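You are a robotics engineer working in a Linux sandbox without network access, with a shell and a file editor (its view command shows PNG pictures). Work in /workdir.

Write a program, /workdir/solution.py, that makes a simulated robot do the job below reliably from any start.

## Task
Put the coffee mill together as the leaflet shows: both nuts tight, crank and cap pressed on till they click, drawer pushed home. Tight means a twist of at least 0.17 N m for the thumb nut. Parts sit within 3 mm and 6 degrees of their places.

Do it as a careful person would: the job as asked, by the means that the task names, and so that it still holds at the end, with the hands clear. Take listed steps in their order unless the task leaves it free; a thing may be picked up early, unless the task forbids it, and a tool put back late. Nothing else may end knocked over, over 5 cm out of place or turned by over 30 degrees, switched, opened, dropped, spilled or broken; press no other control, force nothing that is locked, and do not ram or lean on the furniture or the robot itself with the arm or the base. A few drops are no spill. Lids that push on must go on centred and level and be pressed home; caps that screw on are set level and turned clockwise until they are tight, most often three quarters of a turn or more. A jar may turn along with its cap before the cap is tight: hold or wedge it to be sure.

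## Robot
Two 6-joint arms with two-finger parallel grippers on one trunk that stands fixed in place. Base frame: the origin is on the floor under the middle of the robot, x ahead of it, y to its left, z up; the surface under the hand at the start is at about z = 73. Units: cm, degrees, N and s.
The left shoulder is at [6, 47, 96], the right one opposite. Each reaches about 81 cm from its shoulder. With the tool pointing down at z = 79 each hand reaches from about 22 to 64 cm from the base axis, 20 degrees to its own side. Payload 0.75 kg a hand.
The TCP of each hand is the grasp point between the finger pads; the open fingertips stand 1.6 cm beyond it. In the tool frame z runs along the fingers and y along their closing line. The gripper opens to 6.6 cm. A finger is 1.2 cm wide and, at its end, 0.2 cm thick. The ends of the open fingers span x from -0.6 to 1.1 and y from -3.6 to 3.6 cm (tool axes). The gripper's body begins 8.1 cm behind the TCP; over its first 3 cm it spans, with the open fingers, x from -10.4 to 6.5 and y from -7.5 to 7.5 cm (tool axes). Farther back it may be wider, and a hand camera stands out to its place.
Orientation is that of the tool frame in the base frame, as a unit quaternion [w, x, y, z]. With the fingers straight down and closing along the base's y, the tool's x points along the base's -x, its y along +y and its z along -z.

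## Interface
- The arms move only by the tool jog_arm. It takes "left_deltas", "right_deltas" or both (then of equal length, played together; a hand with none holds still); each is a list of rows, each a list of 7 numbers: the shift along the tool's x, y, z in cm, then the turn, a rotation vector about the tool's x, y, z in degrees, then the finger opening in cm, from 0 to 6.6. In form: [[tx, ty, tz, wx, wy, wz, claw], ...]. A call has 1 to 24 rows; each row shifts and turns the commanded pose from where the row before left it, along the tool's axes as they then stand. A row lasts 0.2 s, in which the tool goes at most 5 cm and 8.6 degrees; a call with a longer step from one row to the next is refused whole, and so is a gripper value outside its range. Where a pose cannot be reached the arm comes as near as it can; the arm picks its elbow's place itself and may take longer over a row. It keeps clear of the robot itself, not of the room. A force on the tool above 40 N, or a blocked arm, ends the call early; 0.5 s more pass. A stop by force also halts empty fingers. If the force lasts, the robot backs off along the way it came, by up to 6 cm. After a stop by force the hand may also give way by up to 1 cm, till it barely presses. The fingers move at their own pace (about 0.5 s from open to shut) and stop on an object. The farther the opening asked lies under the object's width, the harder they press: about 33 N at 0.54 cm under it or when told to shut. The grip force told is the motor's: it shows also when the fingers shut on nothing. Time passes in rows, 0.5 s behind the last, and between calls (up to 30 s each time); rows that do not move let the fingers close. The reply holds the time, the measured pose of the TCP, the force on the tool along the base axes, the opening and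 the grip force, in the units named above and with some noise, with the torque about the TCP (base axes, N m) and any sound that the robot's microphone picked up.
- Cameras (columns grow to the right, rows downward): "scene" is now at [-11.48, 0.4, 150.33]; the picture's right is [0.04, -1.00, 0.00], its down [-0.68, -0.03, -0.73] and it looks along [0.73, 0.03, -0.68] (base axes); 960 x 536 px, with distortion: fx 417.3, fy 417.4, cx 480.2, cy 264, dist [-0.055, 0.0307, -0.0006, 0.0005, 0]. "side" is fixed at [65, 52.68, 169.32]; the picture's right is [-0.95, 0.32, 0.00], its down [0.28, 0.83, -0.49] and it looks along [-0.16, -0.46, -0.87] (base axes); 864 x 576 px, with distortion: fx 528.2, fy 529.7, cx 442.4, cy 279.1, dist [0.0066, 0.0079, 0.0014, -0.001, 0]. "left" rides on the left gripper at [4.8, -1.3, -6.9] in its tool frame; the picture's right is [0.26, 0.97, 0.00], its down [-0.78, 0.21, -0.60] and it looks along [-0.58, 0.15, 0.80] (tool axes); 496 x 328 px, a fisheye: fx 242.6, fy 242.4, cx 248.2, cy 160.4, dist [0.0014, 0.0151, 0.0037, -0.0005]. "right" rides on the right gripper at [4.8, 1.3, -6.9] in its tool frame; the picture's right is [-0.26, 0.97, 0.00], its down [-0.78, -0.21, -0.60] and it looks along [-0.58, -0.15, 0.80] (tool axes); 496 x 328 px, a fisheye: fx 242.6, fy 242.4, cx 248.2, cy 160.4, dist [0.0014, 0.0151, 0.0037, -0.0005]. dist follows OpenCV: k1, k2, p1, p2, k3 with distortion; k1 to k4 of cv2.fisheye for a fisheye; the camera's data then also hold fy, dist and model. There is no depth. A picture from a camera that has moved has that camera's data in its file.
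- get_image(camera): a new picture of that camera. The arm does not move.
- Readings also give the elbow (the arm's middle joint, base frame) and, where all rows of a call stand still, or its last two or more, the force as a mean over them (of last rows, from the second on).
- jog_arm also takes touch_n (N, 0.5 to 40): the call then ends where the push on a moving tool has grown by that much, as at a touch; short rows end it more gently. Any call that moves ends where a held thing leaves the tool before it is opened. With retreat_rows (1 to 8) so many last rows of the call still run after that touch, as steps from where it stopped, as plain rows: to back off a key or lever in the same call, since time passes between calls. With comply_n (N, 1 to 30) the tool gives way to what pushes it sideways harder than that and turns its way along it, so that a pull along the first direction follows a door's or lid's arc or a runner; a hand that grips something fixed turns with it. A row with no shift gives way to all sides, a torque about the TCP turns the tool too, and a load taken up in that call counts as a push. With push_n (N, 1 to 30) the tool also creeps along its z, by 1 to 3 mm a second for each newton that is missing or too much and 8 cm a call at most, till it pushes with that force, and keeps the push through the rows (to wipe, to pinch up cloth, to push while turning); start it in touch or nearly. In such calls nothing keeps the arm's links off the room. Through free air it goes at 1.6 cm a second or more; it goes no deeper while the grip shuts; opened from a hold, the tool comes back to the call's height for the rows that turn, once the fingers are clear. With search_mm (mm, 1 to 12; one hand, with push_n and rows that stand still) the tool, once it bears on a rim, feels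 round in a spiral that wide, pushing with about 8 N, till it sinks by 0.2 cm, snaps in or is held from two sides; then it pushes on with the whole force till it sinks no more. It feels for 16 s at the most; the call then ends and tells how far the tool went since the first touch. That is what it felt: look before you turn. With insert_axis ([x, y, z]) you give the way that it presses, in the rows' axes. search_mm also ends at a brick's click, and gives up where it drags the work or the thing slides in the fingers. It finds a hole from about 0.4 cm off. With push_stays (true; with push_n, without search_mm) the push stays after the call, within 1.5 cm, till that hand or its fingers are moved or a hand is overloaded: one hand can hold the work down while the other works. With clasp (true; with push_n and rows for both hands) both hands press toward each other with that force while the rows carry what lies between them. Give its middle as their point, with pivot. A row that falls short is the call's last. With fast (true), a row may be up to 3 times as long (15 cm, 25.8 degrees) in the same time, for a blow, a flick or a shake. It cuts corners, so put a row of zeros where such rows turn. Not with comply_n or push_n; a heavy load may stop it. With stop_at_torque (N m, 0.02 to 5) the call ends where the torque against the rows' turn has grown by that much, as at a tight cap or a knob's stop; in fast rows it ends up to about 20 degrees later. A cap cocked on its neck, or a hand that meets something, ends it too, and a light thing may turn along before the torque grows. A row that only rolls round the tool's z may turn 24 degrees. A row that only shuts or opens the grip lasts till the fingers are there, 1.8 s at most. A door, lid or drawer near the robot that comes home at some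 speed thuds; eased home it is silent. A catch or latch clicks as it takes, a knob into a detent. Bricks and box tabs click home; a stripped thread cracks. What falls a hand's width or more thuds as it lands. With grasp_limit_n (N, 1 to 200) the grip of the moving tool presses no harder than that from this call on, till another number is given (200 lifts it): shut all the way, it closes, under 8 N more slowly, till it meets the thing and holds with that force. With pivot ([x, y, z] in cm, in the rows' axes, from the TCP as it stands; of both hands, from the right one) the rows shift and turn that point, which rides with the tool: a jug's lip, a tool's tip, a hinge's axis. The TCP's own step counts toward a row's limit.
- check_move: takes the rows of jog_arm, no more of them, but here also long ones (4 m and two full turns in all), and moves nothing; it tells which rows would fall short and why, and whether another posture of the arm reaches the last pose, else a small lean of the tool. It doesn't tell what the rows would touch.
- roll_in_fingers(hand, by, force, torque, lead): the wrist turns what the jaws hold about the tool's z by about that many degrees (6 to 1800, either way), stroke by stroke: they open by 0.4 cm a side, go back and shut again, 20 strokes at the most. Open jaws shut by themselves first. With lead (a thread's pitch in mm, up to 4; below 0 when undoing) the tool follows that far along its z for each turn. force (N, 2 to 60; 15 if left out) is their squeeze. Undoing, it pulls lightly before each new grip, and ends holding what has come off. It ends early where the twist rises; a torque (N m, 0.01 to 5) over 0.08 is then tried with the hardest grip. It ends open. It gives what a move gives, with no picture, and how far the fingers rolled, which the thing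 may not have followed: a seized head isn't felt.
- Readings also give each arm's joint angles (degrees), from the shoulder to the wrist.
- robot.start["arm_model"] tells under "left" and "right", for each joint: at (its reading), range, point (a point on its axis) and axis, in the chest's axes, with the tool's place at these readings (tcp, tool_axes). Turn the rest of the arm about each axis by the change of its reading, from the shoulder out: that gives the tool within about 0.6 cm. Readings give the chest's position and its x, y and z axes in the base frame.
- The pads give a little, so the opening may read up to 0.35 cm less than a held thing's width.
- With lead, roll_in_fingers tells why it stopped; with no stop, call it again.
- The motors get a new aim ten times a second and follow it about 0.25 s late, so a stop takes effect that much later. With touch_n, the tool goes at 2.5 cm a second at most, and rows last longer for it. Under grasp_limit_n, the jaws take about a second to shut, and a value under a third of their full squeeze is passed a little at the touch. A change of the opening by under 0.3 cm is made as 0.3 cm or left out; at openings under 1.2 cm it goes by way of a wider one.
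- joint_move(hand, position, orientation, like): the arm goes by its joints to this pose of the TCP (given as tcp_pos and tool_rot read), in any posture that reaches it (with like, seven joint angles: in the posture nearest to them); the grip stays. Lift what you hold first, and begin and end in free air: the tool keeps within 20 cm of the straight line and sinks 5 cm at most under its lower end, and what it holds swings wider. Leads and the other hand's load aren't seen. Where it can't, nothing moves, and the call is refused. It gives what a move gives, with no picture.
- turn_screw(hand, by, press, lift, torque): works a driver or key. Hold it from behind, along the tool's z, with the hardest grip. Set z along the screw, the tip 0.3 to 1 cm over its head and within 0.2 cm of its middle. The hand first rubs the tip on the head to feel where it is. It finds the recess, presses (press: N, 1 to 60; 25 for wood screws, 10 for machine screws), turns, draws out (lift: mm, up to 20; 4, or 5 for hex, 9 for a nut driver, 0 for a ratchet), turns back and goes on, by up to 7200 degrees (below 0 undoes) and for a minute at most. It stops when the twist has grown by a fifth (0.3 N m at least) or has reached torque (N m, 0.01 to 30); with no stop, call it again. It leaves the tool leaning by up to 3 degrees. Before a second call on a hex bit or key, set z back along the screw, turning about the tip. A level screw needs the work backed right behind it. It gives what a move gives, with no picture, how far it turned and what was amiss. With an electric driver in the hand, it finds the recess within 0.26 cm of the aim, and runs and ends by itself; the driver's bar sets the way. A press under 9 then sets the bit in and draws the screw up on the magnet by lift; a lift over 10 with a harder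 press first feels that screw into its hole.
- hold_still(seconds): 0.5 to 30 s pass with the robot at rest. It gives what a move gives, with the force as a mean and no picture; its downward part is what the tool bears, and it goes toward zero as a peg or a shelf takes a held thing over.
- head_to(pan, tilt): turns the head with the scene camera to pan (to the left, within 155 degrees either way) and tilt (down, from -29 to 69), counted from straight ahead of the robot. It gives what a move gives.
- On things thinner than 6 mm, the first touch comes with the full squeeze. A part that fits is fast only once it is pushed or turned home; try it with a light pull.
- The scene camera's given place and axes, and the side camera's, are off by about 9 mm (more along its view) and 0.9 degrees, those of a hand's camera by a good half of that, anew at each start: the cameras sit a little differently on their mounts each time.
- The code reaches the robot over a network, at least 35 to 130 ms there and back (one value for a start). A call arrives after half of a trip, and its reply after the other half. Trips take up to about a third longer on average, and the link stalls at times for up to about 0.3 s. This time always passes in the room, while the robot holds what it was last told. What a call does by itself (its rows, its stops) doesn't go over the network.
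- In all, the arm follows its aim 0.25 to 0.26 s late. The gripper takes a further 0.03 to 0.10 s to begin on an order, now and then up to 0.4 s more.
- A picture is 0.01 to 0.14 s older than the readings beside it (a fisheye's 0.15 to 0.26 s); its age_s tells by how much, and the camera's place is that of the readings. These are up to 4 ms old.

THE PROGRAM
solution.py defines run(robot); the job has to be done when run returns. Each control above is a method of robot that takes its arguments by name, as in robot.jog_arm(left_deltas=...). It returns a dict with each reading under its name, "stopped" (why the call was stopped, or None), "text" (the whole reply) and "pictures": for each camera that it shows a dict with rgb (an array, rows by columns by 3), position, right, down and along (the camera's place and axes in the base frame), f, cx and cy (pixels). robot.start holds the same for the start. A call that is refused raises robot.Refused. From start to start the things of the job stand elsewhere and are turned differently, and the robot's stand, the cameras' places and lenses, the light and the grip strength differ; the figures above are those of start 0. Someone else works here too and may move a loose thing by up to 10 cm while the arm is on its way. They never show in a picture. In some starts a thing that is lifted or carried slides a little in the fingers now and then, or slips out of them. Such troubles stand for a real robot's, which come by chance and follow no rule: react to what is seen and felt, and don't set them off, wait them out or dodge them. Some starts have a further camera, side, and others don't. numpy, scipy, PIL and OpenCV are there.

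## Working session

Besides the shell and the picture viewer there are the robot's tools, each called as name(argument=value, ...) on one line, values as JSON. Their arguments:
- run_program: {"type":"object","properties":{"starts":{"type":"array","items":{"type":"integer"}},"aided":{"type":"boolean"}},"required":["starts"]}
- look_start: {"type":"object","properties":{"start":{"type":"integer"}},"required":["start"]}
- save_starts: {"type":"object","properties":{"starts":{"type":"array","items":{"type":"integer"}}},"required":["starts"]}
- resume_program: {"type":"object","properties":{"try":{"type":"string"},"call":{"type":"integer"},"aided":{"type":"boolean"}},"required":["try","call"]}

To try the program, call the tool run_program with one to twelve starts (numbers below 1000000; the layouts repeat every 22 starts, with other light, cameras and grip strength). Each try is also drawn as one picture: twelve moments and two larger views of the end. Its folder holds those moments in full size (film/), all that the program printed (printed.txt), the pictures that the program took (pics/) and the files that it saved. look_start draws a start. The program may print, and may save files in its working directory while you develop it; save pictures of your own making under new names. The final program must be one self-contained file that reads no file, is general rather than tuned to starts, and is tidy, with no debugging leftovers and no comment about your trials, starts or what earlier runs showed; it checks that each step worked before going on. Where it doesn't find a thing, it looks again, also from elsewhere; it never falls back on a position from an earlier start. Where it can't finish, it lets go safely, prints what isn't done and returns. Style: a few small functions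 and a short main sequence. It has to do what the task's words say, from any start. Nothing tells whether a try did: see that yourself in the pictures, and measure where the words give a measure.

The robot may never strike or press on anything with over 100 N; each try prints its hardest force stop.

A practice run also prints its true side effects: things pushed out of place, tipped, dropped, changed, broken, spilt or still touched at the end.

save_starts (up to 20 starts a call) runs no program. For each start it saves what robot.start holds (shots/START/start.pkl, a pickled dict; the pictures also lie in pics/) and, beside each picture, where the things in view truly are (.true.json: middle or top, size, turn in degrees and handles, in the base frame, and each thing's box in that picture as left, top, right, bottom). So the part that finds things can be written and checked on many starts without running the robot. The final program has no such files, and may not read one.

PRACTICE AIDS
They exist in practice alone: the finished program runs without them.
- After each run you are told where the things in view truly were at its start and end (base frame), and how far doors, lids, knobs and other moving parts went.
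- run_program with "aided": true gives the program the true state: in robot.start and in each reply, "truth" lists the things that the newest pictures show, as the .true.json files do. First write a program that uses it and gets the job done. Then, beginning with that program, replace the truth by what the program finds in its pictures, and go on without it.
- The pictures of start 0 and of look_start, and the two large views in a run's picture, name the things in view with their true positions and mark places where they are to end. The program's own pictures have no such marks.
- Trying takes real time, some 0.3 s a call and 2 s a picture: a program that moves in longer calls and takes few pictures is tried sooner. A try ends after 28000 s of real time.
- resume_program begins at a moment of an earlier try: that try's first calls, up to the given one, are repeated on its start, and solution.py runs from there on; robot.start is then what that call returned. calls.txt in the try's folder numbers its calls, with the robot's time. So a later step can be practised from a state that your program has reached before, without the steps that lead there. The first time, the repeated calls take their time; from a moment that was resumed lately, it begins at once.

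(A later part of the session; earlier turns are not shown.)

```bash
cd /workdir && sed -n 1500,1600p solution.py
```

```text
    hands = (np.reshape(poses, (-1, 1, 4, 4)) @ part.kind.turns @ inv(part.pose)).reshape(-1, 4, 4)
    costs = bench.hand_costs(arm, hands, opening(arm.width), shifts, bench.things(but=part) + bench.furniture, -0.3)
    if costs.min() == np.inf:
        raise Trouble(f"the {part.kind.name} sits badly in the fingers")
    return hands[(costs.reshape(-1, len(part.kind.turns)).T + extra).T.argmin()]


def set_down(bench, arm, poses):
    """Lays the load on the table in one of the poses; where the hand needs that, a little tipped."""
    kind, tips = arm.load.kind, np.array([0, 7, -7, 14, -14, 24, -24])
    options = [resting(kind, spin(axis, tip) @ pose, np.r_[carry(pose, kind.shape.middle)[:2], place(bench.board.pose)[2] + TABLE])
               for pose in poses for axis in (X, Y) for tip in tips]
    hand = hand_for(bench, arm, options, [0.4 * Z, 4 * Z], np.tile(0.25 * np.abs(tips), 2 * len(poses)))
    bench.travel(arm, arm.joints_for(shift(4 * Z) @ hand))
    arm.move_straight(shift(Z) @ hand)
    arm.ease(shift(-0.5 * Z) @ hand, tolerance=0.1, pace=0.25, give=0.3)
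    let_go(arm)
    arm.withdraw(4 * Z)


def approach(bench, hands, gap, shifts, bodies, extra=0.0):
    """Chooses the arm and the hand pose that cost least, and brings that hand to the last of the shifts from there."""
    costs = np.array([bench.hand_costs(arm, hands, gap, shifts, bodies + bench.furniture) for arm in bench.arms]) + extra
    if costs.min() == np.inf:
        raise Trouble("there is no room for either hand")
    side, best = np.unravel_index(costs.argmin(), costs.shape)
    arm = bench.arms[side]
    bench.park(bench.other(arm))
    arm.grip(gap)
    bench.travel(arm, arm.joints_for(shift(shifts[-1]) @ hands[best]))
    return arm, hands[best]


def shove(bench, step):
    """Pushes the box to the left by so many cm, with two fingertips on its side wall."""
    way = np.sign(step) * bench.board.pose[:3, 1]
    heels, tilts, rolls = np.mgrid[-35:36:7, 30:80:4, 0:181:180].reshape(3, -1)
    turns = spin(way, heels) @ aim(bearing(way), tilts, rolls)
    hands = shift(place(bench.mill.world()) + 3.6 * Z - 5.9 * way) @ turns @ shift(-FINGERTIP * Z)
    at_end = np.array([strain(arm.joints_for(shift(abs(step) * way) @ hands)) for arm in bench.arms])
    arm, hand = approach(bench, hands, 6, [-1.5 * way, 4 * Z - 2.5 * way], bench.things(), at_end + 0.02 * np.abs(heels))
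    arm.move_straight(shift(-1.5 * way) @ hand)
    arm.ease(shift(abs(step) * way) @ hand, way=-way, tolerance=0.4, pace=0.5, give=7)
    bench.mill.pose = shift(np.sign(step) * max(0, (arm.position() - place(hand)) @ way) * Y) @ bench.mill.pose
    arm.relax()
    arm.withdraw(2 * Z - 3 * way)


def make_way(bench, part):
    """Where the box keeps both hands from the part, shoves it aside by as little as will do."""
    start, options = bench.mill.pose, []
    others = np.concatenate([carry(other.world(), other.kind.skin) for other in bench.loose()])
    for step in (0, 4, -4, 6, -6, 8, -8):
        bench.mill.pose = shift(step * Y) @ start
        if not step or distances(others, [bench.mill]).min() > 0.5 and options[0][0] > 7:
            cost = min(bench.grasp_costs(arm, part, part.world(), LIFTS)[0].min() for arm in bench.arms)
            options.append((cost + 0.5 * abs(step), abs(step), step))
    bench.mill.pose, step = start, min(options)[2]
    if step:
        shove(bench, step)
        locate(bench, part)


def put_back(bench):
    """Brings the box back to where it stood, if it has been shoved aside."""
    for _ in range(3):
        overview(bench)
        if abs(place(bench.mill.pose)[1]) < 2:
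            return
        shove(bench, -place(bench.mill.pose)[1])
    raise Trouble("the box would not go back to its place")


def fetch(bench, part):
    """Gets the part, just located, into a hand that can seat it, by way of the table if need be."""
    make_way(bench, part)
    for toll in (1.5, 2.5, 4, 8):
        goal = bench.mill.world() @ part.goal
        arm, grasp, hand, pose = bench.plan(part, goal, toll)
        bench.park(bench.other(arm))
        pick(bench, arm, part, grasp, hand)
        if pose is goal:
            return arm
        set_down(bench, arm, [pose])
        part.tried.clear()
        locate(bench, part)
    raise Trouble(f"the {part.kind.name} would not come to lie right")


# ---------------------------------------------------------------- putting a part in its place


PLAY = {SPINDLE: (0.04, 0.04, 0.02, 1, 1, 1), NUT: (0.02, 0.02, 0.15, 0.1, 0.1, 0.1),    # of parts that are built in
        CRANK: (0.12, 2), CAP: (0.12, 1), DRAWER: (0.2, 2)}


def watch(bench, arm, point, goal):
    """Posts the other hand, clear of the load's way to goal, so that its camera sees point past this hand's fingers."""
    other, ahead = bench.other(arm), np.cross(arm.hand.pose[:3, 1], Z)
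    ahead, toward = bearing(ahead * np.sign(ahead @ axis_z(arm.hand.pose))), bearing(point - other.shoulder)
    sight = (toward, 45) if arm.load.kind is DRAWER else (min((ahead + 110, ahead - 110), key=lambda a: abs(wrap(a - toward))), 15)
```

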